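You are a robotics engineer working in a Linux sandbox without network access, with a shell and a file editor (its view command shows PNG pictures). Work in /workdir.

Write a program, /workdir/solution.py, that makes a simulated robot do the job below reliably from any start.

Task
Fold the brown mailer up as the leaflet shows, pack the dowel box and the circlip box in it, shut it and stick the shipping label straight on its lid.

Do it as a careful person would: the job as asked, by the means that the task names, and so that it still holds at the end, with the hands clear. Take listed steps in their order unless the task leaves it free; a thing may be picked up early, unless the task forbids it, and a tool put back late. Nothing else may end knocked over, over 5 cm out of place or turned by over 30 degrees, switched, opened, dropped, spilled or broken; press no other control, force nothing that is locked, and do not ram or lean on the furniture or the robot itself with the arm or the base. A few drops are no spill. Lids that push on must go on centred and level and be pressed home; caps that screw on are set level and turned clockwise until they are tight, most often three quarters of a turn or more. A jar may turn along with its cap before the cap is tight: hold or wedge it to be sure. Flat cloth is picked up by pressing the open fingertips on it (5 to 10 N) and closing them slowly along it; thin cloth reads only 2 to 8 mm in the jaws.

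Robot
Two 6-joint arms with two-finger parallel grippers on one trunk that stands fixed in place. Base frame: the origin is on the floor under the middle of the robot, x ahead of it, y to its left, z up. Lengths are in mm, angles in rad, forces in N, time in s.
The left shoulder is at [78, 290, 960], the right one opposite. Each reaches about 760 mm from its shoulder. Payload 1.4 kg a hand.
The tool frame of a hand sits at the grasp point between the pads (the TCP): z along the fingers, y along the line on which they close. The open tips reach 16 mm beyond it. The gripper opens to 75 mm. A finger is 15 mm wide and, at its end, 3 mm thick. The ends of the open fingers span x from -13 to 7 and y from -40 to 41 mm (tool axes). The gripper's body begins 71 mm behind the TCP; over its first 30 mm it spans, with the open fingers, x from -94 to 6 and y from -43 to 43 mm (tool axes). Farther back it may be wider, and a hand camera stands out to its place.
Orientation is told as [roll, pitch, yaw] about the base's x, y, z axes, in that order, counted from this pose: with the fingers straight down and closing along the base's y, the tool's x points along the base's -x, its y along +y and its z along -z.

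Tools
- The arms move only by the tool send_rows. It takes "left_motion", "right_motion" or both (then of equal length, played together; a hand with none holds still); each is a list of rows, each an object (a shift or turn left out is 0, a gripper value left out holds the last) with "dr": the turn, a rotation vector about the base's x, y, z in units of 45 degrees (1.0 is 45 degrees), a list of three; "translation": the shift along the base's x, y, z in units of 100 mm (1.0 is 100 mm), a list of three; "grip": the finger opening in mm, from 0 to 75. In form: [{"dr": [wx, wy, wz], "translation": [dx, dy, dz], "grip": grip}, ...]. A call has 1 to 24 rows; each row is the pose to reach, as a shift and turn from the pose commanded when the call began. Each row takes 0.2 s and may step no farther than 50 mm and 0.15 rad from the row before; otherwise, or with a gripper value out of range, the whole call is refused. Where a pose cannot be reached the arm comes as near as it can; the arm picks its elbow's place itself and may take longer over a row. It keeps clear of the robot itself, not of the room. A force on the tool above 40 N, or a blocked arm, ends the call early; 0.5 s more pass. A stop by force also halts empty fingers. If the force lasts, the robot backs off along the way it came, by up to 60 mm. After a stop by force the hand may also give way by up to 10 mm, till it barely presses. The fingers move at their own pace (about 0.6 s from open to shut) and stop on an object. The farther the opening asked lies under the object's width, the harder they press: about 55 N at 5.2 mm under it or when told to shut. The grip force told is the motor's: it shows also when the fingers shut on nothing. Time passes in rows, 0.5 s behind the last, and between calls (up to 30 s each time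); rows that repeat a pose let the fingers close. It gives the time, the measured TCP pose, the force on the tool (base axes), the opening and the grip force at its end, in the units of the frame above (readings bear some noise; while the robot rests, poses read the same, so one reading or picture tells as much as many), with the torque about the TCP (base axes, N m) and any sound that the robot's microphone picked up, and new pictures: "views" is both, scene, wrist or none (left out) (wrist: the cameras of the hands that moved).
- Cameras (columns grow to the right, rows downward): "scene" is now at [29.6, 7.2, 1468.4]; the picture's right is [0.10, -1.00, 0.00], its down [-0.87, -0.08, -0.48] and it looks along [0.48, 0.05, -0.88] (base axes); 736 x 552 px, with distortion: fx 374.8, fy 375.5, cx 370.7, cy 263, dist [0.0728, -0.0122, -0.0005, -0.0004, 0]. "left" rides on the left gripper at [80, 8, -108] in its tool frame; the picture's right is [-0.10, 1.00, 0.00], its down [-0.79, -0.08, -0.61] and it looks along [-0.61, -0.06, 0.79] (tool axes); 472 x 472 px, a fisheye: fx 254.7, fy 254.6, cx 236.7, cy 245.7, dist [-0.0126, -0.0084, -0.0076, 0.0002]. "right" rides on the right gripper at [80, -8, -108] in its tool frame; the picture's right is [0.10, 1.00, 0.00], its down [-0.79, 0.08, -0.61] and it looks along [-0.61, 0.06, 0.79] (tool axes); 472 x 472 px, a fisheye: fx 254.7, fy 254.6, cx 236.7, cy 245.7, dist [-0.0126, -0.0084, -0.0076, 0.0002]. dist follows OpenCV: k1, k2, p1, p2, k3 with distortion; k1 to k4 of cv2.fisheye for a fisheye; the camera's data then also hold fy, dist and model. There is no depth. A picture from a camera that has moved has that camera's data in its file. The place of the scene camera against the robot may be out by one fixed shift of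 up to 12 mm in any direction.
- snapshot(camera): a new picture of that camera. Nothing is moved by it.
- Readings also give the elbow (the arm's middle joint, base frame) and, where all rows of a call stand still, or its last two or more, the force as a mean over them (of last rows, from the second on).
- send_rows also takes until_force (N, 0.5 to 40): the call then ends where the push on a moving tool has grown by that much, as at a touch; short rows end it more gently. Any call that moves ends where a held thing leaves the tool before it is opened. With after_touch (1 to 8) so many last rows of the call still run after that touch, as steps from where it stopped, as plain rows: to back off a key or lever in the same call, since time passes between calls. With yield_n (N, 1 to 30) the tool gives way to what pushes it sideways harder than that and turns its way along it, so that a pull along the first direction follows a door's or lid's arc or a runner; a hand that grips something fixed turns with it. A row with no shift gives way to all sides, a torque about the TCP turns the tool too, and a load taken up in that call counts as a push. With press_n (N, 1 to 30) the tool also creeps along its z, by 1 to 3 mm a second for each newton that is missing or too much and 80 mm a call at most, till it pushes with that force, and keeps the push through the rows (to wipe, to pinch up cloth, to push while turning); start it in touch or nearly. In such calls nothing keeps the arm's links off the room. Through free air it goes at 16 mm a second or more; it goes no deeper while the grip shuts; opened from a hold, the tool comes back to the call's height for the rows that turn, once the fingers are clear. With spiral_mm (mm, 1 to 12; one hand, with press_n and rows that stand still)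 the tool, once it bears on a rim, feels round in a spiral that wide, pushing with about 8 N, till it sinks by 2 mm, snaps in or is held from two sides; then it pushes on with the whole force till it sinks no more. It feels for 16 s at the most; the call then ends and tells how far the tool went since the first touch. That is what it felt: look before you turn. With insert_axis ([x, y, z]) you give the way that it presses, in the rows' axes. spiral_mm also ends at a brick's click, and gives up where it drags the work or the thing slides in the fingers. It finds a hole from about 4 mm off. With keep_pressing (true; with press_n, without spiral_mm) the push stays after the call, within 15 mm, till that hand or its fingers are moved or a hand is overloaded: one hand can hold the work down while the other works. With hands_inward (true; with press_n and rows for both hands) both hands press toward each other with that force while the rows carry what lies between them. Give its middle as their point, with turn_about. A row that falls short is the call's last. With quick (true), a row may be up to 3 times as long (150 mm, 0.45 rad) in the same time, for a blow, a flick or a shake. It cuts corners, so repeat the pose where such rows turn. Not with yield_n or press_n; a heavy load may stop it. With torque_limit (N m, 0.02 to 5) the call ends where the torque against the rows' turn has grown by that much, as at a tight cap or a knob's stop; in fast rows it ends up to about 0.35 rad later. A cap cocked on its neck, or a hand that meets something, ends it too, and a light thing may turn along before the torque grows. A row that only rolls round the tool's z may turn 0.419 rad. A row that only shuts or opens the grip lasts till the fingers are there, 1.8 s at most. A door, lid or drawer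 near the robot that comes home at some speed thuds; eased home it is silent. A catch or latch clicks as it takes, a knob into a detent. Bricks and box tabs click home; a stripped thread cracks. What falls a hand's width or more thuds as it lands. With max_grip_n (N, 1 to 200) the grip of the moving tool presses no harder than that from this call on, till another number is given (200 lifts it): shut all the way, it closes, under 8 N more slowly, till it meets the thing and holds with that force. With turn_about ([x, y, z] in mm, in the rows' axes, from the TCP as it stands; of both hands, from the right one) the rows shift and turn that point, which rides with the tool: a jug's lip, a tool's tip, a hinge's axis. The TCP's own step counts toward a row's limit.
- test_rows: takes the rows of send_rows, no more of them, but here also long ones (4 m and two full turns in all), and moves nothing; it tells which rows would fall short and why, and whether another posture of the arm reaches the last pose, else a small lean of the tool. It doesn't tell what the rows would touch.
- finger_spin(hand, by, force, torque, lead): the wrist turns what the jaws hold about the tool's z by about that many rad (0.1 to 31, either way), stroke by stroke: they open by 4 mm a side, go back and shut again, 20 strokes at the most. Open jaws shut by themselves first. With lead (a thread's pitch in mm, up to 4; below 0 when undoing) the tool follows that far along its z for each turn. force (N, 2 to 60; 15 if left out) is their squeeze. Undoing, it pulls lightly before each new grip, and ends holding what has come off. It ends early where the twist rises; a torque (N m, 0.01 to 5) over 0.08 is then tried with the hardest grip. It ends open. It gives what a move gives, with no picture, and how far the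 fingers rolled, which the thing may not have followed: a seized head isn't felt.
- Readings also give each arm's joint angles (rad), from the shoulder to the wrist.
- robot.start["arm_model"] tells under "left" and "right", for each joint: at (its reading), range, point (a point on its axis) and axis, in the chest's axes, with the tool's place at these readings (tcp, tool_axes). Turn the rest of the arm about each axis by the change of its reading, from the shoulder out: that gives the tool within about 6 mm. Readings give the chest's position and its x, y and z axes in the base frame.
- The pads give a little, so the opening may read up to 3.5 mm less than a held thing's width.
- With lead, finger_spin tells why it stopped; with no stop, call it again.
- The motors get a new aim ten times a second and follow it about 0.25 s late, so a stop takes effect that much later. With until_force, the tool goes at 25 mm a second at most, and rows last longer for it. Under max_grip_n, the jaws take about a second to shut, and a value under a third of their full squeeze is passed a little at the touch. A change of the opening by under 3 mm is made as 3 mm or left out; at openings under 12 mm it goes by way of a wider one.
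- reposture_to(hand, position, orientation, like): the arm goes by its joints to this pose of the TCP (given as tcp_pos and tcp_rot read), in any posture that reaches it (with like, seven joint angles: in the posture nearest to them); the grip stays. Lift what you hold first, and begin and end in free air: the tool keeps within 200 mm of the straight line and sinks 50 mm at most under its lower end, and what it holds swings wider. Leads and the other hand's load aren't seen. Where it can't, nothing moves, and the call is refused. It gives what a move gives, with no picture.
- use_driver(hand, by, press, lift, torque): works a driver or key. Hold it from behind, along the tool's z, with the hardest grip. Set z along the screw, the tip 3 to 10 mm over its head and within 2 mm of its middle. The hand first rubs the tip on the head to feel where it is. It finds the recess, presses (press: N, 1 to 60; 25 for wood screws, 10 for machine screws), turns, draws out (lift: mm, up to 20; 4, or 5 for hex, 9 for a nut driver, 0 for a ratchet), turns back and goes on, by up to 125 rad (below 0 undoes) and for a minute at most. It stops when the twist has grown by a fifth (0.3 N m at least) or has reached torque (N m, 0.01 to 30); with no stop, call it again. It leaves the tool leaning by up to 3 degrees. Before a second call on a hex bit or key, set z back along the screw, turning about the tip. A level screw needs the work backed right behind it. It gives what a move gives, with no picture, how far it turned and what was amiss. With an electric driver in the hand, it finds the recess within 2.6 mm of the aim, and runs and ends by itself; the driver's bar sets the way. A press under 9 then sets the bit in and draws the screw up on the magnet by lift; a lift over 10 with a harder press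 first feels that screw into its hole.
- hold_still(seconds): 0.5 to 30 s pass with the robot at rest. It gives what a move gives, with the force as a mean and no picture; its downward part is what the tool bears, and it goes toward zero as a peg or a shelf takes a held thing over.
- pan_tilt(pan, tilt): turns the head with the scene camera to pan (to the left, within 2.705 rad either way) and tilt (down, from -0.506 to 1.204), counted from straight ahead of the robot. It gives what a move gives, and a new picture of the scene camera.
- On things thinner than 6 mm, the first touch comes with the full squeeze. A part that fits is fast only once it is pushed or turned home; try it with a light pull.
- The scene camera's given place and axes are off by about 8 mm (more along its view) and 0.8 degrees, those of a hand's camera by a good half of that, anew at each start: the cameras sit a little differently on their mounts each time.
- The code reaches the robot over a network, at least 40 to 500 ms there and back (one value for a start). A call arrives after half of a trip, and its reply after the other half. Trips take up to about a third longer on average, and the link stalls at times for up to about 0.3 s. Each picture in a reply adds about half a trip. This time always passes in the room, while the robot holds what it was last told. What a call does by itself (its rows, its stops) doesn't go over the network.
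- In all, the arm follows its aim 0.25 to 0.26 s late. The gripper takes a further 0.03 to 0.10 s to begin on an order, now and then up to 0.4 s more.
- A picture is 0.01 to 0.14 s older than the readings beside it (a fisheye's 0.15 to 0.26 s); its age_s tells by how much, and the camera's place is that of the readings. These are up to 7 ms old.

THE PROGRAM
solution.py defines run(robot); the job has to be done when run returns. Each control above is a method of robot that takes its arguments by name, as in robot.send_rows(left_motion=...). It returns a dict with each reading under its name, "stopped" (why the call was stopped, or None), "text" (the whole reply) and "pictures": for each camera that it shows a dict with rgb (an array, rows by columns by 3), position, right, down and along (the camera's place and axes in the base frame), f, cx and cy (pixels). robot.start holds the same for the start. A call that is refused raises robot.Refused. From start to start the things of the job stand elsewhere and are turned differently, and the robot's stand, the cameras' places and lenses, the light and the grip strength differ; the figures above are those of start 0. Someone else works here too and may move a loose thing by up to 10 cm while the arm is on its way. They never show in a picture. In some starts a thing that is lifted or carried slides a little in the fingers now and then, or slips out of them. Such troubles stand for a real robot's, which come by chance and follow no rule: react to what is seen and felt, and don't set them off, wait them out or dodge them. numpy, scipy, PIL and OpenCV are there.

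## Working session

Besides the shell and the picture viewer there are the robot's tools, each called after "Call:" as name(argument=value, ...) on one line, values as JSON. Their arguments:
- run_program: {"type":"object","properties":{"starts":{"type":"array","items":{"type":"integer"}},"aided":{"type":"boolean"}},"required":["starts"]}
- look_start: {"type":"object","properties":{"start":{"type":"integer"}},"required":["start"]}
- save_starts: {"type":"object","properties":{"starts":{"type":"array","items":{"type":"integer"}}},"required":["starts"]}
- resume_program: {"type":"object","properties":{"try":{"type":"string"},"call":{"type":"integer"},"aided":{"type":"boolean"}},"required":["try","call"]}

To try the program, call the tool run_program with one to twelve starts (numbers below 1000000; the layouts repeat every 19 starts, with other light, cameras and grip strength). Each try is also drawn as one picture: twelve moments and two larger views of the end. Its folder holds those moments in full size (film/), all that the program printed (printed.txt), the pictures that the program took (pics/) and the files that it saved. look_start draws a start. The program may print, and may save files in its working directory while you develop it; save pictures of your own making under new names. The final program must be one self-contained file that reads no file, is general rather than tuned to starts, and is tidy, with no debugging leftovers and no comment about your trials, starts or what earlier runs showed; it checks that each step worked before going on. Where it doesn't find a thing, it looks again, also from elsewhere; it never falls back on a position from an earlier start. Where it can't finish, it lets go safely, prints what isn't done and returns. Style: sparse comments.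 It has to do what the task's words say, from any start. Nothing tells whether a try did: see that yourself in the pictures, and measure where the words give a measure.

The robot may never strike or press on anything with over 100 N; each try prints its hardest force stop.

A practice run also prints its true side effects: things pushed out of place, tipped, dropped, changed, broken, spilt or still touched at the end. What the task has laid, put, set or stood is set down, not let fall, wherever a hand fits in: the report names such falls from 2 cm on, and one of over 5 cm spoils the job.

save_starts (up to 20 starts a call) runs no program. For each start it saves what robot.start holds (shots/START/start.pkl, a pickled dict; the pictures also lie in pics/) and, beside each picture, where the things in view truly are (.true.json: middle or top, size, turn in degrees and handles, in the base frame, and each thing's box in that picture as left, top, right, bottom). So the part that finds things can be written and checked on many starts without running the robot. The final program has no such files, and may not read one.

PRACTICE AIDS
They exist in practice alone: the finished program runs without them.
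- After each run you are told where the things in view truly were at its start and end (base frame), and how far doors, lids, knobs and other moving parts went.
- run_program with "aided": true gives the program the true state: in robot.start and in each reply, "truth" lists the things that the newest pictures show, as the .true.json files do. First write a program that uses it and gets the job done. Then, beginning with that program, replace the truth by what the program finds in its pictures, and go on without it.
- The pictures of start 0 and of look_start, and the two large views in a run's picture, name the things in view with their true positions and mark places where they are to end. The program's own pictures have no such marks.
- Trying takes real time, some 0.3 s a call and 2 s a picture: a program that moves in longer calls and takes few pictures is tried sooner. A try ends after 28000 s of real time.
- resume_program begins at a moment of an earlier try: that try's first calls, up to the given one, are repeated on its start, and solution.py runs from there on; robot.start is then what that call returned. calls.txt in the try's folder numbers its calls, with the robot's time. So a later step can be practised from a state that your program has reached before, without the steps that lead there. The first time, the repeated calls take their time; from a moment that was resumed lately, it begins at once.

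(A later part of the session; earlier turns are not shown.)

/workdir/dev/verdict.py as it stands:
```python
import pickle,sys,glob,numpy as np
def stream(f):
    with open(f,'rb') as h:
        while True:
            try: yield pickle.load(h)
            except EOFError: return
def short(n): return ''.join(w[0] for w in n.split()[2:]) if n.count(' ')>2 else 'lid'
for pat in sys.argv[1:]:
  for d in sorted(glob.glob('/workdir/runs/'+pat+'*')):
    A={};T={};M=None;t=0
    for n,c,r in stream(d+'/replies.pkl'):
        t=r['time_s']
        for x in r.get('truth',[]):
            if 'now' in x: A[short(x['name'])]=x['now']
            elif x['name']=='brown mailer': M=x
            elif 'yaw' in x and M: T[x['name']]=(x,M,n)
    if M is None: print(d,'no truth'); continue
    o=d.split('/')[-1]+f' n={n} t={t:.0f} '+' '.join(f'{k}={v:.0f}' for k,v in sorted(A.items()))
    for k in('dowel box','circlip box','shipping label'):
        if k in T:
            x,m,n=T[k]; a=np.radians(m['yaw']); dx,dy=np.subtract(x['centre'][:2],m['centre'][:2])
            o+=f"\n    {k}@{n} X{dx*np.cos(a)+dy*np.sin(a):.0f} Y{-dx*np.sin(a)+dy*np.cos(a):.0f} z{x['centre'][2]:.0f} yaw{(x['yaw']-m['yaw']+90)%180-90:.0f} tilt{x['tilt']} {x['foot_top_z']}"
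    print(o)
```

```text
truly, at the start (base frame, mm): brown mailer middle [251.0, -86.0, 741.0], turned -64.0 degrees; dowel box middle [408.0, -221.0, 748.0], turned -75.0 degrees; brown mailer inside top [254.0, -84.0, 743.0], turned -64.0 degrees; circlip box middle [539.0, -240.0, 749.0], turned -155.0 degrees; shipping label middle [429.0, 332.0, 815.0], turned -82.0 degrees; brown mailer left back ear middle [279.0, 48.0, 741.0], turned to 0.0 degrees (shut 90.0, open 0.0); brown mailer right inner wall middle [331.0, -254.0, 741.0], turned to 0.0 degrees (shut 90.0, open 0.0); brown mailer right wall top middle [317.0, -224.0, 741.0], turned to 0.0 degrees (shut 90.0, open 0.0); brown mailer right outer wall middle [302.0, -194.0, 741.0], turned to -0.0 degrees (shut 90.0, open 0.0); brown mailer left outer wall middle [200.0, 21.0, 741.0], turned to -0.0 degrees (shut 90.0, open 0.0); brown mailer left wall top middle [185.0, 52.0, 741.0], turned to 0.0 degrees (shut 90.0, open 0.0); brown mailer left lid wing middle [359.0, 76.0, 741.0], turned to 0.0 degrees (shut 90.0, open 0.0); brown mailer left inner wall middle [171.0, 82.0, 741.0], turned to 0.0 degrees (shut 90.0, open 0.0); brown mailer right back ear middle [373.0, -149.0, 741.0], turned to 0.0 degrees (shut 90.0, open 0.0); brown mailer right front ear middle [223.0, -220.0, 741.0], turned to -0.0 degrees (shut 90.0, open 0.0); brown mailer back wall middle [327.0, -50.0, 741.0], turned to -0.0 degrees (shut 90.0, open 0.0)
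truly, at the end (base frame, mm): brown mailer middle [385.0, -8.0, 741.0], turned -85.0 degrees; brown mailer inside top [389.0, -8.0, 743.0], turned -85.0 degrees; shipping label middle [389.0, -33.0, 802.0], turned -89.0 degrees; lead boot middle [199.0, 495.0, 749.0], turned -90.0 degrees; lead boot middle [199.0, 550.0, 749.0], turned -90.0 degrees; ignition lead middle [350.0, 489.0, 745.0]; ignition lead middle [350.0, 544.0, 745.0]; lead boot middle [199.0, 605.0, 749.0], turned -90.0 degrees; ignition lead middle [350.0, 599.0, 745.0]; label feeder middle [472.0, 338.0, 777.0], turned -82.0 degrees; lead boot middle [501.0, 495.0, 749.0], turned -90.0 degrees; lead boot middle [501.0, 550.0, 749.0], turned -90.0 degrees; lead boot middle [501.0, 605.0, 749.0], turned -90.0 degrees; brown mailer left wall top middle [377.0, 77.0, 803.0], turned to 86.9 degrees (shut 90.0, open 0.0); brown mailer right wall top middle [393.0, -93.0, 803.0], turned to 84.6 degrees (shut 90.0, open 0.0); brown mailer right front ear middle [362.0, -96.0, 771.0], turned to 89.5 degrees (shut 90.0, open 0.0)
truly, parts that move: brown mailer left back ear turns from 90 (shut) to 0 (open) degrees: 0 at the start, -28.1 to 155.4 on the way, 89.5 at the end; brown mailer right inner wall turns from 90 (shut) to 0 (open) degrees: 0 at the start, -1.9 to 106.8 on the way, 94.6 at the end; brown mailer right wall top turns from 90 (shut) to 0 (open) degrees: 0 at the start, 0 to 91.4 on the way, 84.6 at the end; brown mailer right outer wall turns from 90 (shut) to 0 (open) degrees: -0 at the start, -0 to 90.4 on the way, 89.6 at the end; brown mailer left outer wall turns from 90 (shut) to 0 (open) degrees: -0 at the start, -0 to 90.4 on the way, 89.6 at the end; brown mailer left wall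 top turns from 90 (shut) to 0 (open) degrees: 0 at the start, 0 to 99.1 on the way, 86.9 at the end; brown mailer left lid wing turns from 90 (shut) to 0 (open) degrees: 0 at the start, -1.5 to 172 on the way, 103.2 at the end; brown mailer left inner wall turns from 90 (shut) to 0 (open) degrees: 0 at the start, -3 to 108.8 on the way, 92.4 at the end
end

start 31: the program ran to its end; ended at 814 s after 349 calls; force stops 0; side effects: none; picture: runs/094_start31/film.png
truly, at the start (base frame, mm): brown mailer middle [341.0, -92.0, 741.0], turned -82.0 degrees; dowel box middle [571.0, -263.0, 748.0], turned 113.0 degrees; brown mailer inside top [345.0, -91.0, 743.0], turned -82.0 degrees; circlip box middle [466.0, -300.0, 749.0], turned 80.0 degrees; shipping label middle [381.0, 283.0, 815.0], turned -91.0 degrees; brown mailer left front ear middle [244.0, 5.0, 741.0], turned to -0.0 degrees (shut 90.0, open 0.0); brown mailer left outer wall middle [325.0, 26.0, 741.0], turned to -0.0 degrees (shut 90.0, open 0.0); brown mailer left wall top middle [321.0, 60.0, 741.0], turned to 0.0 degrees (shut 90.0, open 0.0); brown mailer left inner wall middle [316.0, 93.0, 741.0], turned to 0.0 degrees (shut 90.0, open 0.0); brown mailer left back ear middle [409.0, 27.0, 741.0], turned to 0.0 degrees (shut 90.0, open 0.0); brown mailer front wall middle [258.0, -103.0, 741.0], turned to 0.0 degrees (shut 90.0, open 0.0); brown mailer back wall middle [425.0, -80.0, 741.0], turned to -0.0 degrees (shut 90.0, open 0.0); brown mailer left lid wing middle [494.0, 29.0, 741.0], turned to 0.0 degrees (shut 90.0, open 0.0); brown mailer right front ear middle [273.0, -211.0, 741.0], turned to -0.0 degrees (shut 90.0, open 0.0); brown mailer lid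 middle [507.0, -69.0, 741.0], turned to -0.0 degrees (shut 90.0, open 0.0); brown mailer right outer wall middle [357.0, -210.0, 741.0], turned to -0.0 degrees (shut 90.0, open 0.0)
truly, at the end (base frame, mm): brown mailer middle [398.0, -54.0, 741.0], turned -91.0 degrees; brown mailer inside top [402.0, -54.0, 743.0], turned -91.0 degrees; shipping label middle [401.0, -71.0, 802.0], turned -95.0 degrees; lead boot middle [299.0, 495.0, 749.0], turned -90.0 degrees; lead boot middle [299.0, 550.0, 749.0], turned -90.0 degrees; lead boot middle [299.0, 605.0, 749.0], turned -90.0 degrees; label feeder middle [424.0, 283.0, 777.0], turned -91.0 degrees; ignition lead middle [450.0, 489.0, 745.0]; ignition lead middle [450.0, 544.0, 745.0]; ignition lead middle [450.0, 599.0, 745.0]; brown mailer right wall top middle [396.0, -139.0, 802.0], turned to 92.6 degrees (shut 90.0, open 0.0); brown mailer right front ear middle [365.0, -138.0, 771.0], turned to 89.5 degrees (shut 90.0, open 0.0); brown mailer right outer wall middle [396.0, -142.0, 772.0], turned to 89.6 degrees (shut 90.0, open 0.0); brown mailer right inner wall middle [396.0, -135.0, 772.0], turned to 86.7 degrees (shut 90.0, open 0.0); brown mailer right lid wing middle [397.0, -126.0, 778.0], turned to 103.2 degrees (shut 90.0, open 0.0); brown mailer right back ear middle [425.0, -140.0, 770.0], turned to 89.5 degrees (shut 90.0, open 0.0)
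truly, parts that move: brown mailer left front ear turns from 90 (shut) to 0 (open) degrees: -0 at the start, -74.2 to 155.2 on the way, 89.5 at the end; brown mailer left outer wall turns from 90 (shut) to 0 (open) degrees: -0 at the start, -0 to 90.4 on the way, 89.6 at the end; brown mailer left wall top turns from 90 (shut) to 0 (open) degrees: 0 at the start, 0 to 98.8 on the way, 79.9 at the end; brown mailer left inner wall turns from 90 (shut) to 0 (open) degrees: 0 at the start, -0.1 to 109.5 on the way, 99.3 at the end; brown mailer left back ear turns from 90 (shut) to 0 (open) degrees: 0 at the start, -26.3 to 154.1 on the way, 89.5 at the end; brown mailer front wall turns from 90 (shut) to 0 (open) degrees: 0 at the start, 0 to 159.8 on the way, 89.4 at the end; brown mailer back wall turns from 90 (shut) to 0 (open) degrees: -0 at the start, -0 to 147.7 on the way, 91 at the end; brown mailer left lid wing turns from 90 (shut) to 0 (open) degrees: 0 at the start, -1.5 to 172 on the way, 103.2 at the end
end

start 33: the program ran to its end; ended at 535 s after 228 calls; force stops 0; side effects: mb mailer lid is still touched; mb mailer left dust is still touched; picture: runs/094_start33/film.png
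truly, at the start (base frame, mm): brown mailer middle [361.0, 82.0, 741.0], turned -99.0 degrees; dowel box middle [506.0, -224.0, 748.0], turned 76.0 degrees; brown mailer inside top [365.0, 82.0, 743.0], turned -99.0 degrees; circlip box middle [394.0, -245.0, 749.0], turned 63.0 degrees; shipping label middle [527.0, 322.0, 815.0], turned -109.0 degrees; brown mailer right inner wall middle [331.0, -101.0, 741.0], turned to 0.0 degrees (shut 90.0, open 0.0); brown mailer right wall top middle [336.0, -68.0, 741.0], turned to 0.0 degrees (shut 90.0, open 0.0); brown mailer front wall middle [278.0, 96.0, 741.0], turned to 0.0 degrees (shut 90.0, open 0.0); brown mailer left front ear middle [297.0, 203.0, 741.0], turned to -0.0 degrees (shut 90.0, open 0.0); brown mailer right outer wall middle [342.0, -35.0, 741.0], turned to -0.0 degrees (shut 90.0, open 0.0); brown mailer left outer wall middle [380.0, 200.0, 741.0], turned to -0.0 degrees (shut 90.0, open 0.0); brown mailer right back ear middle [426.0, -38.0, 741.0], turned to 0.0 degrees (shut 90.0, open 0.0); brown mailer right front ear middle [262.0, -11.0, 741.0], turned to -0.0 degrees (shut 90.0, open 0.0); brown mailer left wall top middle [386.0, 233.0, 741.0], turned to 0.0 degrees (shut 90.0, open 0.0); brown mailer back wall middle [445.0, 69.0, 741.0], turned to -0.0 degrees (shut 90.0, open 0.0); brown mailer left back ear middle [461.0, 176.0, 741.0], turned to 0.0 degrees (shut 90.0, open 0.0)
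truly, at the end (base frame, mm): brown mailer middle [252.0, -40.0, 743.0], turned -70.0 degrees; dowel box middle [582.0, -216.0, 748.0], turned 0.0 degrees; brown mailer inside top [256.0, -39.0, 745.0], turned -70.0 degrees; circlip box middle [460.0, -336.0, 749.0], turned 0.0 degrees; shipping label middle [527.0, 322.0, 815.0], turned -109.0 degrees; brown mailer left lid wing middle [342.0, 101.0, 815.0], turned to -0.1 degrees (shut 90.0, open 0.0); brown mailer lid middle [376.0, 7.0, 817.0], turned to 37.1 degrees (shut 90.0, open 0.0); brown mailer left back ear middle [288.0, 66.0, 776.0], turned to 87.2 degrees (shut 90.0, open 0.0); brown mailer tuck flap middle [410.0, 21.0, 887.0], turned to -0.5 degrees (shut 90.0, open 0.0); brown mailer back wall middle [329.0, -12.0, 757.0], turned to 25.8 degrees (shut 90.0, open 0.0); brown mailer right wall top middle [296.0, -158.0, 797.0], turned to 33.0 degrees (shut 90.0, open 0.0); brown mailer right inner wall middle [287.0, -134.0, 816.0], turned to 63.4 degrees (shut 90.0, open 0.0); brown mailer right outer wall middle [289.0, -140.0, 770.0], turned to 51.7 degrees (shut 90.0, open 0.0); brown mailer left outer wall middle [211.0, 72.0, 742.0], turned to 1.3 degrees (shut 90.0, open 0.0); brown mailer right back ear middle [349.0, -100.0, 779.0], turned to 77.0 degrees (shut 90.0, open 0.0); brown mailer right lid wing middle [411.0, -86.0, 819.0], turned to -1.1 degrees (shut 90.0, open 0.0)
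truly, parts that move: brown mailer right inner wall turns from 90 (shut) to 0 (open) degrees: 0 at the start, -1 to 117.2 on the way, 63.4 at the end; brown mailer right wall top turns from 90 (shut) to 0 (open) degrees: 0 at the start, 0 to 97.5 on the way, 33 at the end; brown mailer front wall turns from 90 (shut) to 0 (open) degrees: 0 at the start, 0 to 160 on the way, 92.2 at the end; brown mailer left front ear turns from 90 (shut) to 0 (open) degrees: -0 at the start, -74.8 to 155.6 on the way, 89.1 at the end; brown mailer right outer wall turns from 90 (shut) to 0 (open) degrees: -0 at the start, -0 to 90.4 on the way, 51.7 at the end; brown mailer left outer wall turns from 90 (shut) to 0 (open) degrees: -0 at the start, -0 to 4.2 on the way, 1.3 at the end; brown mailer right back ear turns from 90 (shut) to 0 (open) degrees: 0 at the start, -28.2 to 135.6 on the way, 77 at the end; brown mailer right front ear turns from 90 (shut) to 0 (open) degrees: -0 at the start, -74.8 to 158.8 on the way, 91.1 at the end
FAILED 6 one side an inner wall did not lock call 225

start 34: the program ran to its end; ended at 778 s after 349 calls; force stops 0; side effects: none; picture: runs/094_start34/film.png
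truly, at the start (base frame, mm): brown mailer middle [468.0, -63.0, 741.0], turned -106.0 degrees; dowel box middle [565.0, -263.0, 748.0], turned -56.0 degrees; brown mailer inside top [472.0, -65.0, 743.0], turned -106.0 degrees; circlip box middle [450.0, -364.0, 749.0], turned -145.0 degrees; shipping label middle [529.0, 252.0, 815.0], turned -91.0 degrees; brown mailer left front ear middle [418.0, 64.0, 741.0], turned to -0.0 degrees (shut 90.0, open 0.0); brown mailer front wall middle [387.0, -40.0, 741.0], turned to 0.0 degrees (shut 90.0, open 0.0); brown mailer right front ear middle [359.0, -145.0, 741.0], turned to -0.0 degrees (shut 90.0, open 0.0); brown mailer left outer wall middle [501.0, 51.0, 741.0], turned to -0.0 degrees (shut 90.0, open 0.0); brown mailer left wall top middle [510.0, 84.0, 741.0], turned to 0.0 degrees (shut 90.0, open 0.0); brown mailer left inner wall middle [519.0, 116.0, 741.0], turned to 0.0 degrees (shut 90.0, open 0.0); brown mailer right outer wall middle [436.0, -178.0, 741.0], turned to -0.0 degrees (shut 90.0, open 0.0); brown mailer right wall top middle [427.0, -211.0, 741.0], turned to 0.0 degrees (shut 90.0, open 0.0); brown mailer right inner wall middle [418.0, -243.0, 741.0], turned to 0.0 degrees (shut 90.0, open 0.0); brown mailer left back ear middle [578.0, 18.0, 741.0], turned to 0.0 degrees (shut 90.0, open 0.0); brown mailer back wall middle [550.0, -87.0, 741.0], turned to -0.0 degrees (shut 90.0, open 0.0)
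truly, at the end (base frame, mm): brown mailer middle [415.0, -19.0, 741.0], turned -90.0 degrees; brown mailer inside top [419.0, -19.0, 743.0], turned -90.0 degrees; shipping label middle [413.0, -34.0, 802.0], turned -89.0 degrees; lead boot middle [349.0, 495.0, 749.0], turned -90.0 degrees; lead boot middle [349.0, 550.0, 749.0], turned -90.0 degrees; lead boot middle [349.0, 605.0, 749.0], turned -90.0 degrees; ignition lead middle [500.0, 489.0, 745.0]; ignition lead middle [500.0, 544.0, 745.0]; ignition lead middle [500.0, 599.0, 745.0]; brown mailer right wall top middle [415.0, -104.0, 802.0], turned to 93.3 degrees (shut 90.0, open 0.0); brown mailer right front ear middle [385.0, -104.0, 771.0], turned to 89.5 degrees (shut 90.0, open 0.0); brown mailer right outer wall middle [415.0, -107.0, 772.0], turned to 89.6 degrees (shut 90.0, open 0.0); brown mailer right inner wall middle [415.0, -100.0, 772.0], turned to 86.1 degrees (shut 90.0, open 0.0); brown mailer right lid wing middle [416.0, -91.0, 778.0], turned to 103.2 degrees (shut 90.0, open 0.0)
truly, parts that move: brown mailer left front ear turns from 90 (shut) to 0 (open) degrees: -0 at the start, -74.6 to 154.7 on the way, 89.5 at the end; brown mailer front wall turns from 90 (shut) to 0 (open) degrees: 0 at the start, 0 to 160 on the way, 89.3 at the end; brown mailer right front ear turns from 90 (shut) to 0 (open) degrees: -0 at the start, -74.6 to 154.5 on the way, 89.5 at the end; brown mailer left outer wall turns from 90 (shut) to 0 (open) degrees: -0 at the start, -0 to 90.4 on the way, 89.6 at the end; brown mailer left wall top turns from 90 (shut) to 0 (open) degrees: 0 at the start, 0 to 93.4 on the way, 86.9 at the end; brown mailer left inner wall turns from 90 (shut) to 0 (open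) degrees: 0 at the start, -1.2 to 112.8 on the way, 92.4 at the end; brown mailer right outer wall turns from 90 (shut) to 0 (open) degrees: -0 at the start, -0 to 90.4 on the way, 89.6 at the end; brown mailer right wall top turns from 90 (shut) to 0 (open) degrees: 0 at the start, 0 to 99 on the way, 93.3 at the end
end

start 36: the program ran to its end; ended at 437 s after 177 calls; force stops 0; side effects: mb mailer front is still touched; picture: runs/094_start36/film.png
truly, at the start (base frame, mm): brown mailer middle [300.0, -19.0, 741.0], turned -116.0 degrees; dowel box middle [412.0, -333.0, 748.0], turned 10.0 degrees; brown mailer inside top [304.0, -21.0, 743.0], turned -116.0 degrees; circlip box middle [279.0, -326.0, 749.0], turned -120.0 degrees; shipping label middle [496.0, 179.0, 815.0], turned -66.0 degrees; brown mailer front wall middle [224.0, 17.0, 741.0], turned to 0.0 degrees (shut 90.0, open 0.0); brown mailer left front ear middle [273.0, 115.0, 741.0], turned to -0.0 degrees (shut 90.0, open 0.0); brown mailer left outer wall middle [352.0, 88.0, 741.0], turned to -0.0 degrees (shut 90.0, open 0.0); brown mailer left wall top middle [367.0, 118.0, 741.0], turned to 0.0 degrees (shut 90.0, open 0.0); brown mailer right lid wing middle [408.0, -182.0, 741.0], turned to 0.0 degrees (shut 90.0, open 0.0); brown mailer right back ear middle [328.0, -154.0, 741.0], turned to 0.0 degrees (shut 90.0, open 0.0); brown mailer back wall middle [376.0, -56.0, 741.0], turned to -0.0 degrees (shut 90.0, open 0.0); brown mailer left inner wall middle [381.0, 148.0, 741.0], turned to 0.0 degrees (shut 90.0, open 0.0); brown mailer left back ear middle [422.0, 42.0, 741.0], turned to 0.0 degrees (shut 90.0, open 0.0); brown mailer right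 front ear middle [178.0, -81.0, 741.0], turned to -0.0 degrees (shut 90.0, open 0.0); brown mailer right inner wall middle [219.0, -187.0, 741.0], turned to 0.0 degrees (shut 90.0, open 0.0)
truly, at the end (base frame, mm): brown mailer middle [330.0, -243.0, 742.0], turned -96.0 degrees; dowel box middle [423.0, -426.0, 748.0], turned 31.0 degrees; brown mailer inside top [334.0, -243.0, 743.0], turned -96.0 degrees; circlip box middle [236.0, -420.0, 749.0], turned 84.0 degrees; shipping label middle [496.0, 179.0, 815.0], turned -66.0 degrees; brown mailer left front ear middle [308.0, -155.0, 772.0], turned to 89.9 degrees (shut 90.0, open 0.0); brown mailer front wall middle [275.0, -237.0, 772.0], turned to 87.5 degrees (shut 90.0, open 0.0); brown mailer lid middle [435.0, -255.0, 839.0], turned to -29.9 degrees (shut 90.0, open 0.0); brown mailer left outer wall middle [343.0, -125.0, 742.0], turned to 0.3 degrees (shut 90.0, open 0.0); brown mailer left back ear middle [380.0, -154.0, 775.0], turned to 68.2 degrees (shut 90.0, open 0.0); brown mailer tuck flap middle [489.0, -261.0, 896.0], turned to -0.0 degrees (shut 90.0, open 0.0); brown mailer right lid wing middle [424.0, -353.0, 838.0], turned to -1.4 degrees (shut 90.0, open 0.0); brown mailer left wall top middle [347.0, -91.0, 742.0], turned to 0.4 degrees (shut 90.0, open 0.0); brown mailer back wall middle [391.0, -250.0, 771.0], turned to 76.0 degrees (shut 90.0, open 0.0); brown mailer right back ear middle [358.0, -332.0, 776.0], turned to 88.2 degrees (shut 90.0, open 0.0); brown mailer left lid wing middle [446.0, -156.0, 838.0], turned to -1.3 degrees (shut 90.0, open 0.0)
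truly, parts that move: brown mailer front wall turns from 90 (shut) to 0 (open) degrees: 0 at the start, 0 to 158.4 on the way, 87.5 at the end; brown mailer left front ear turns from 90 (shut) to 0 (open) degrees: -0 at the start, -69.6 to 155.7 on the way, 89.9 at the end; brown mailer left outer wall turns from 90 (shut) to 0 (open) degrees: -0 at the start, -0 to 0.6 on the way, 0.3 at the end; brown mailer left wall top turns from 90 (shut) to 0 (open) degrees: 0 at the start, 0 to 0.4 on the way, 0.4 at the end; brown mailer right lid wing turns from 90 (shut) to 0 (open) degrees: 0 at the start, -1.5 to 0.1 on the way, -1.4 at the end; brown mailer right back ear turns from 90 (shut) to 0 (open) degrees: 0 at the start, -29.1 to 153 on the way, 88.2 at the end; brown mailer back wall turns from 90 (shut) to 0 (open) degrees: -0 at the start, -0 to 148.8 on the way, 76 at the end; brown mailer left inner wall turns from 90 (shut) to 0 (open) degrees: 0 at the start, 0 to 0 on the way, -0 at the end
FAILED 6 one side the mailer is not seen as it should be call 174

start 11: the program ran to its end; ended at 796 s after 359 calls; force stops 0; side effects: none; picture: runs/094_start11/film.png
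truly, at the start (base frame, mm): brown mailer middle [439.0, 31.0, 741.0], turned -83.0 degrees; dowel box middle [637.0, -212.0, 748.0], turned 139.0 degrees; brown mailer inside top [443.0, 31.0, 743.0], turned -83.0 degrees; circlip box middle [529.0, -292.0, 749.0], turned 0.0 degrees; shipping label middle [578.0, 273.0, 815.0], turned -69.0 degrees; brown mailer left front ear middle [344.0, 129.0, 741.0], turned to -0.0 degrees (shut 90.0, open 0.0); brown mailer front wall middle [356.0, 21.0, 741.0], turned to 0.0 degrees (shut 90.0, open 0.0); brown mailer left outer wall middle [425.0, 149.0, 741.0], turned to -0.0 degrees (shut 90.0, open 0.0); brown mailer left wall top middle [421.0, 183.0, 741.0], turned to 0.0 degrees (shut 90.0, open 0.0); brown mailer right front ear middle [369.0, -87.0, 741.0], turned to -0.0 degrees (shut 90.0, open 0.0); brown mailer left inner wall middle [418.0, 216.0, 741.0], turned to 0.0 degrees (shut 90.0, open 0.0); brown mailer right outer wall middle [453.0, -87.0, 741.0], turned to -0.0 degrees (shut 90.0, open 0.0); brown mailer right wall top middle [457.0, -121.0, 741.0], turned to 0.0 degrees (shut 90.0, open 0.0); brown mailer left back ear middle [509.0, 148.0, 741.0], turned to 0.0 degrees (shut 90.0, open 0.0); brown mailer right inner wall middle [461.0, -154.0, 741.0], turned to 0.0 degrees (shut 90.0, open 0.0); brown mailer back wall middle [523.0, 41.0, 741.0], turned to -0.0 degrees (shut 90.0, open 0.0)
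truly, at the end (base frame, mm): brown mailer middle [383.0, 6.0, 741.0], turned -79.0 degrees; brown mailer inside top [387.0, 7.0, 743.0], turned -79.0 degrees; shipping label middle [387.0, -8.0, 802.0], turned -78.0 degrees; lead boot middle [349.0, 495.0, 749.0], turned -90.0 degrees; lead boot middle [349.0, 550.0, 749.0], turned -90.0 degrees; lead boot middle [349.0, 605.0, 749.0], turned -90.0 degrees; ignition lead middle [500.0, 489.0, 745.0]; ignition lead middle [500.0, 544.0, 745.0]; ignition lead middle [500.0, 599.0, 745.0]; brown mailer left wall top middle [367.0, 90.0, 802.0], turned to 91.2 degrees (shut 90.0, open 0.0); brown mailer left front ear middle [337.0, 84.0, 771.0], turned to 89.5 degrees (shut 90.0, open 0.0); brown mailer left outer wall middle [367.0, 93.0, 772.0], turned to 89.5 degrees (shut 90.0, open 0.0); brown mailer left inner wall middle [368.0, 86.0, 772.0], turned to 88.1 degrees (shut 90.0, open 0.0); brown mailer left back ear middle [396.0, 96.0, 770.0], turned to 89.5 degrees (shut 90.0, open 0.0); brown mailer right front ear middle [369.0, -83.0, 771.0], turned to 89.5 degrees (shut 90.0, open 0.0); brown mailer right wall top middle [399.0, -77.0, 802.0], turned to 92.2 degrees (shut 90.0, open 0.0)
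truly, parts that move: brown mailer left front ear turns from 90 (shut) to 0 (open) degrees: -0 at the start, -73.7 to 155.4 on the way, 89.5 at the end; brown mailer front wall turns from 90 (shut) to 0 (open) degrees: 0 at the start, 0 to 159.7 on the way, 89.4 at the end; brown mailer left outer wall turns from 90 (shut) to 0 (open) degrees: -0 at the start, -0 to 90.5 on the way, 89.5 at the end; brown mailer left wall top turns from 90 (shut) to 0 (open) degrees: 0 at the start, 0 to 98.9 on the way, 91.2 at the end; brown mailer right front ear turns from 90 (shut) to 0 (open) degrees: -0 at the start, -73.7 to 155.3 on the way, 89.5 at the end; brown mailer left inner wall turns from 90 (shut) to 0 (open) degrees: 0 at the start, 0 to 108.3 on the way, 88.1 at the end; brown mailer right outer wall turns from 90 (shut) to 0 (open) degrees: -0 at the start, -0 to 90.4 on the way, 89.6 at the end; brown mailer right wall top turns from 90 (shut) to 0 (open) degrees: 0 at the start, 0 to 99.2 on the way, 92.2 at the end
end
```

```bash
cd /workdir && ls && wc -l src/*.py && ls runs | tail -15 && python dev/verdict.py 094
```

```text
build.py
dev
mont.py
pics
runs
shots
show.py
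solution.py
src
start0
v
  166 src/a_geometry.py
  133 src/b_arm.py
   63 src/c_mailer.py
  263 src/d_vision.py
   77 src/e_sight.py
  183 src/f_motion.py
  333 src/g_paths.py
  219 src/h_plan.py
  638 src/i_job.py
 2075 total
093_start2
093_start7
093_start9
094_start11
094_start20
094_start22
094_start23
094_start24
094_start25
094_start27
094_start29
094_start31
094_start33
094_start34
094_start36
094_start11 n=359 t=796 bw=91 fw=89 lbe=90 lfe=90 lid=92 liw=88 llw=103 low=90 lwt=91 rbe=90 rfe=90 riw=87 rlw=103 row=90 rwt=92 tf=88
    dowel box@311 X31 Y6 z751 yaw85 tilt0 [743.0, 760.0]
    circlip box@311 X-33 Y7 z752 yaw-90 tilt0 [743.0, 761.0]
    shipping label@359 X15 Y1 z802 yaw1 tilt3 [800.0, 804.0]
094_start20 n=79 t=199 bw=-0 fw=0 lbe=0 lfe=0 lid=0 llw=0 low=0 lwt=0 rbe=0 rfe=0 riw=-0 rlw=0 row=0 rwt=-0 tf=1
    dowel box@79 X53 Y344 z748 yaw-69 tilt0 [740.0, 757.0]
    circlip box@79 X295 Y357 z749 yaw-44 tilt0 [740.0, 758.0]
    shipping label@79 X-212 Y-121 z815 yaw57 tilt0 [815.0, 816.0]
094_start22 n=353 t=840 bw=91 fw=89 lbe=90 lfe=90 lid=91 liw=93 llw=103 low=90 lwt=87 rbe=90 rfe=90 riw=91 rlw=103 row=90 rwt=88 tf=88
    dowel box@326 X26 Y2 z751 yaw-90 tilt0 [743.0, 760.0]
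    circlip box@352 X-33 Y-2 z752 yaw-90 tilt0 [743.0, 761.0]
    shipping label@353 X-424 Y-147 z954 yaw85 tilt90 [909.0, 998.0]
094_start23 n=341 t=730 bw=91 fw=89 lbe=90 lfe=90 lid=91 liw=100 llw=103 low=90 lwt=80 rbe=90 rfe=90 riw=95 rlw=103 row=90 rwt=84 tf=88
    dowel box@296 X27 Y2 z751 yaw-89 tilt0 [743.0, 760.0]
    circlip box@296 X-30 Y-4 z752 yaw89 tilt0 [743.0, 761.0]
    shipping label@341 X20 Y2 z802 yaw2 tilt3 [800.0, 804.0]
094_start24 n=261 t=594 bw=91 fw=91 lbe=90 lfe=90 lid=-22 liw=86 llw=0 low=90 lwt=93 rbe=90 rfe=90 riw=98 rlw=1 row=90 rwt=81 tf=1
    dowel box@261 X217 Y115 z782 yaw-65 tilt1 [773.0, 792.0]
    circlip box@261 X236 Y234 z749 yaw-89 tilt0 [740.0, 758.0]
    shipping label@261 X-463 Y-41 z815 yaw-8 tilt0 [815.0, 816.0]
094_start25 n=378 t=887 bw=91 fw=89 lbe=90 lfe=90 lid=92 liw=91 llw=103 low=90 lwt=88 rbe=90 rfe=90 riw=89 rlw=103 row=90 rwt=90 tf=88
    dowel box@329 X31 Y2 z751 yaw-89 tilt0 [743.0, 760.0]
    circlip box@329 X-31 Y1 z752 yaw-90 tilt0 [743.0, 761.0]
    shipping label@378 X21 Y-1 z802 yaw-10 tilt3 [800.0, 804.0]
094_start27 n=327 t=718 bw=91 fw=89 lbe=90 lfe=90 lid=91 liw=97 llw=103 low=90 lwt=83 rbe=90 rfe=90 riw=88 rlw=103 row=90 rwt=92 tf=88
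    dowel box@278 X31 Y4 z751 yaw-89 tilt0 [743.0, 760.0]
    circlip box@327 X-34 Y4 z752 yaw-90 tilt0 [743.0, 761.0]
    shipping label@327 X18 Y-0 z802 yaw-9 tilt3 [800.0, 804.0]
094_start29 n=353 t=761 bw=91 fw=89 lbe=90 lfe=90 lid=92 liw=92 llw=103 low=90 lwt=87 rbe=90 rfe=90 riw=95 rlw=103 row=90 rwt=85 tf=88
    dowel box@304 X29 Y1 z751 yaw-90 tilt0 [743.0, 760.0]
    circlip box@304 X-32 Y4 z752 yaw-89 tilt0 [743.0, 761.0]
    shipping label@353 X25 Y2 z802 yaw-4 tilt3 [800.0, 804.0]
094_start31 n=349 t=814 bw=91 fw=89 lbe=90 lfe=90 lid=92 liw=99 llw=103 low=90 lwt=80 rbe=90 rfe=90 riw=87 rlw=103 row=90 rwt=93 tf=88
    dowel box@300 X29 Y-0 z751 yaw89 tilt0 [743.0, 760.0]
    circlip box@300 X-30 Y3 z752 yaw-90 tilt0 [743.0, 761.0]
    shipping label@349 X17 Y3 z802 yaw-4 tilt3 [800.0, 804.0]
094_start33 n=228 t=532 bw=26 fw=92 lbe=87 lfe=89 lid=37 liw=-0 llw=-0 low=1 lwt=0 rbe=77 rfe=91 riw=63 rlw=-1 row=52 rwt=33 tf=-0
    dowel box@228 X278 Y250 z748 yaw70 tilt0 [740.0, 757.0]
    circlip box@228 X349 Y94 z749 yaw70 tilt0 [740.0, 758.0]
    shipping label@228 X-246 Y382 z815 yaw-39 tilt0 [815.0, 816.0]
094_start34 n=349 t=778 bw=91 fw=89 lbe=90 lfe=90 lid=91 liw=92 llw=103 low=90 lwt=87 rbe=90 rfe=90 riw=86 rlw=103 row=90 rwt=93 tf=88
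    dowel box@304 X27 Y7 z751 yaw-88 tilt0 [743.0, 760.0]
    circlip box@304 X-34 Y4 z752 yaw-89 tilt0 [743.0, 761.0]
    shipping label@349 X15 Y-2 z802 yaw1 tilt3 [800.0, 804.0]
094_start36 n=177 t=434 bw=76 fw=88 lbe=68 lfe=90 lid=-30 liw=-0 llw=-1 low=0 lwt=0 rbe=88 rfe=91 riw=-0 rlw=-1 row=0 rwt=0 tf=-0
    dowel box@177 X172 Y112 z748 yaw-53 tilt0 [740.0, 757.0]
    circlip box@177 X186 Y-75 z749 yaw0 tilt0 [740.0, 758.0]
    shipping label@177 X-437 Y121 z815 yaw30 tilt0 [815.0, 816.0]
```

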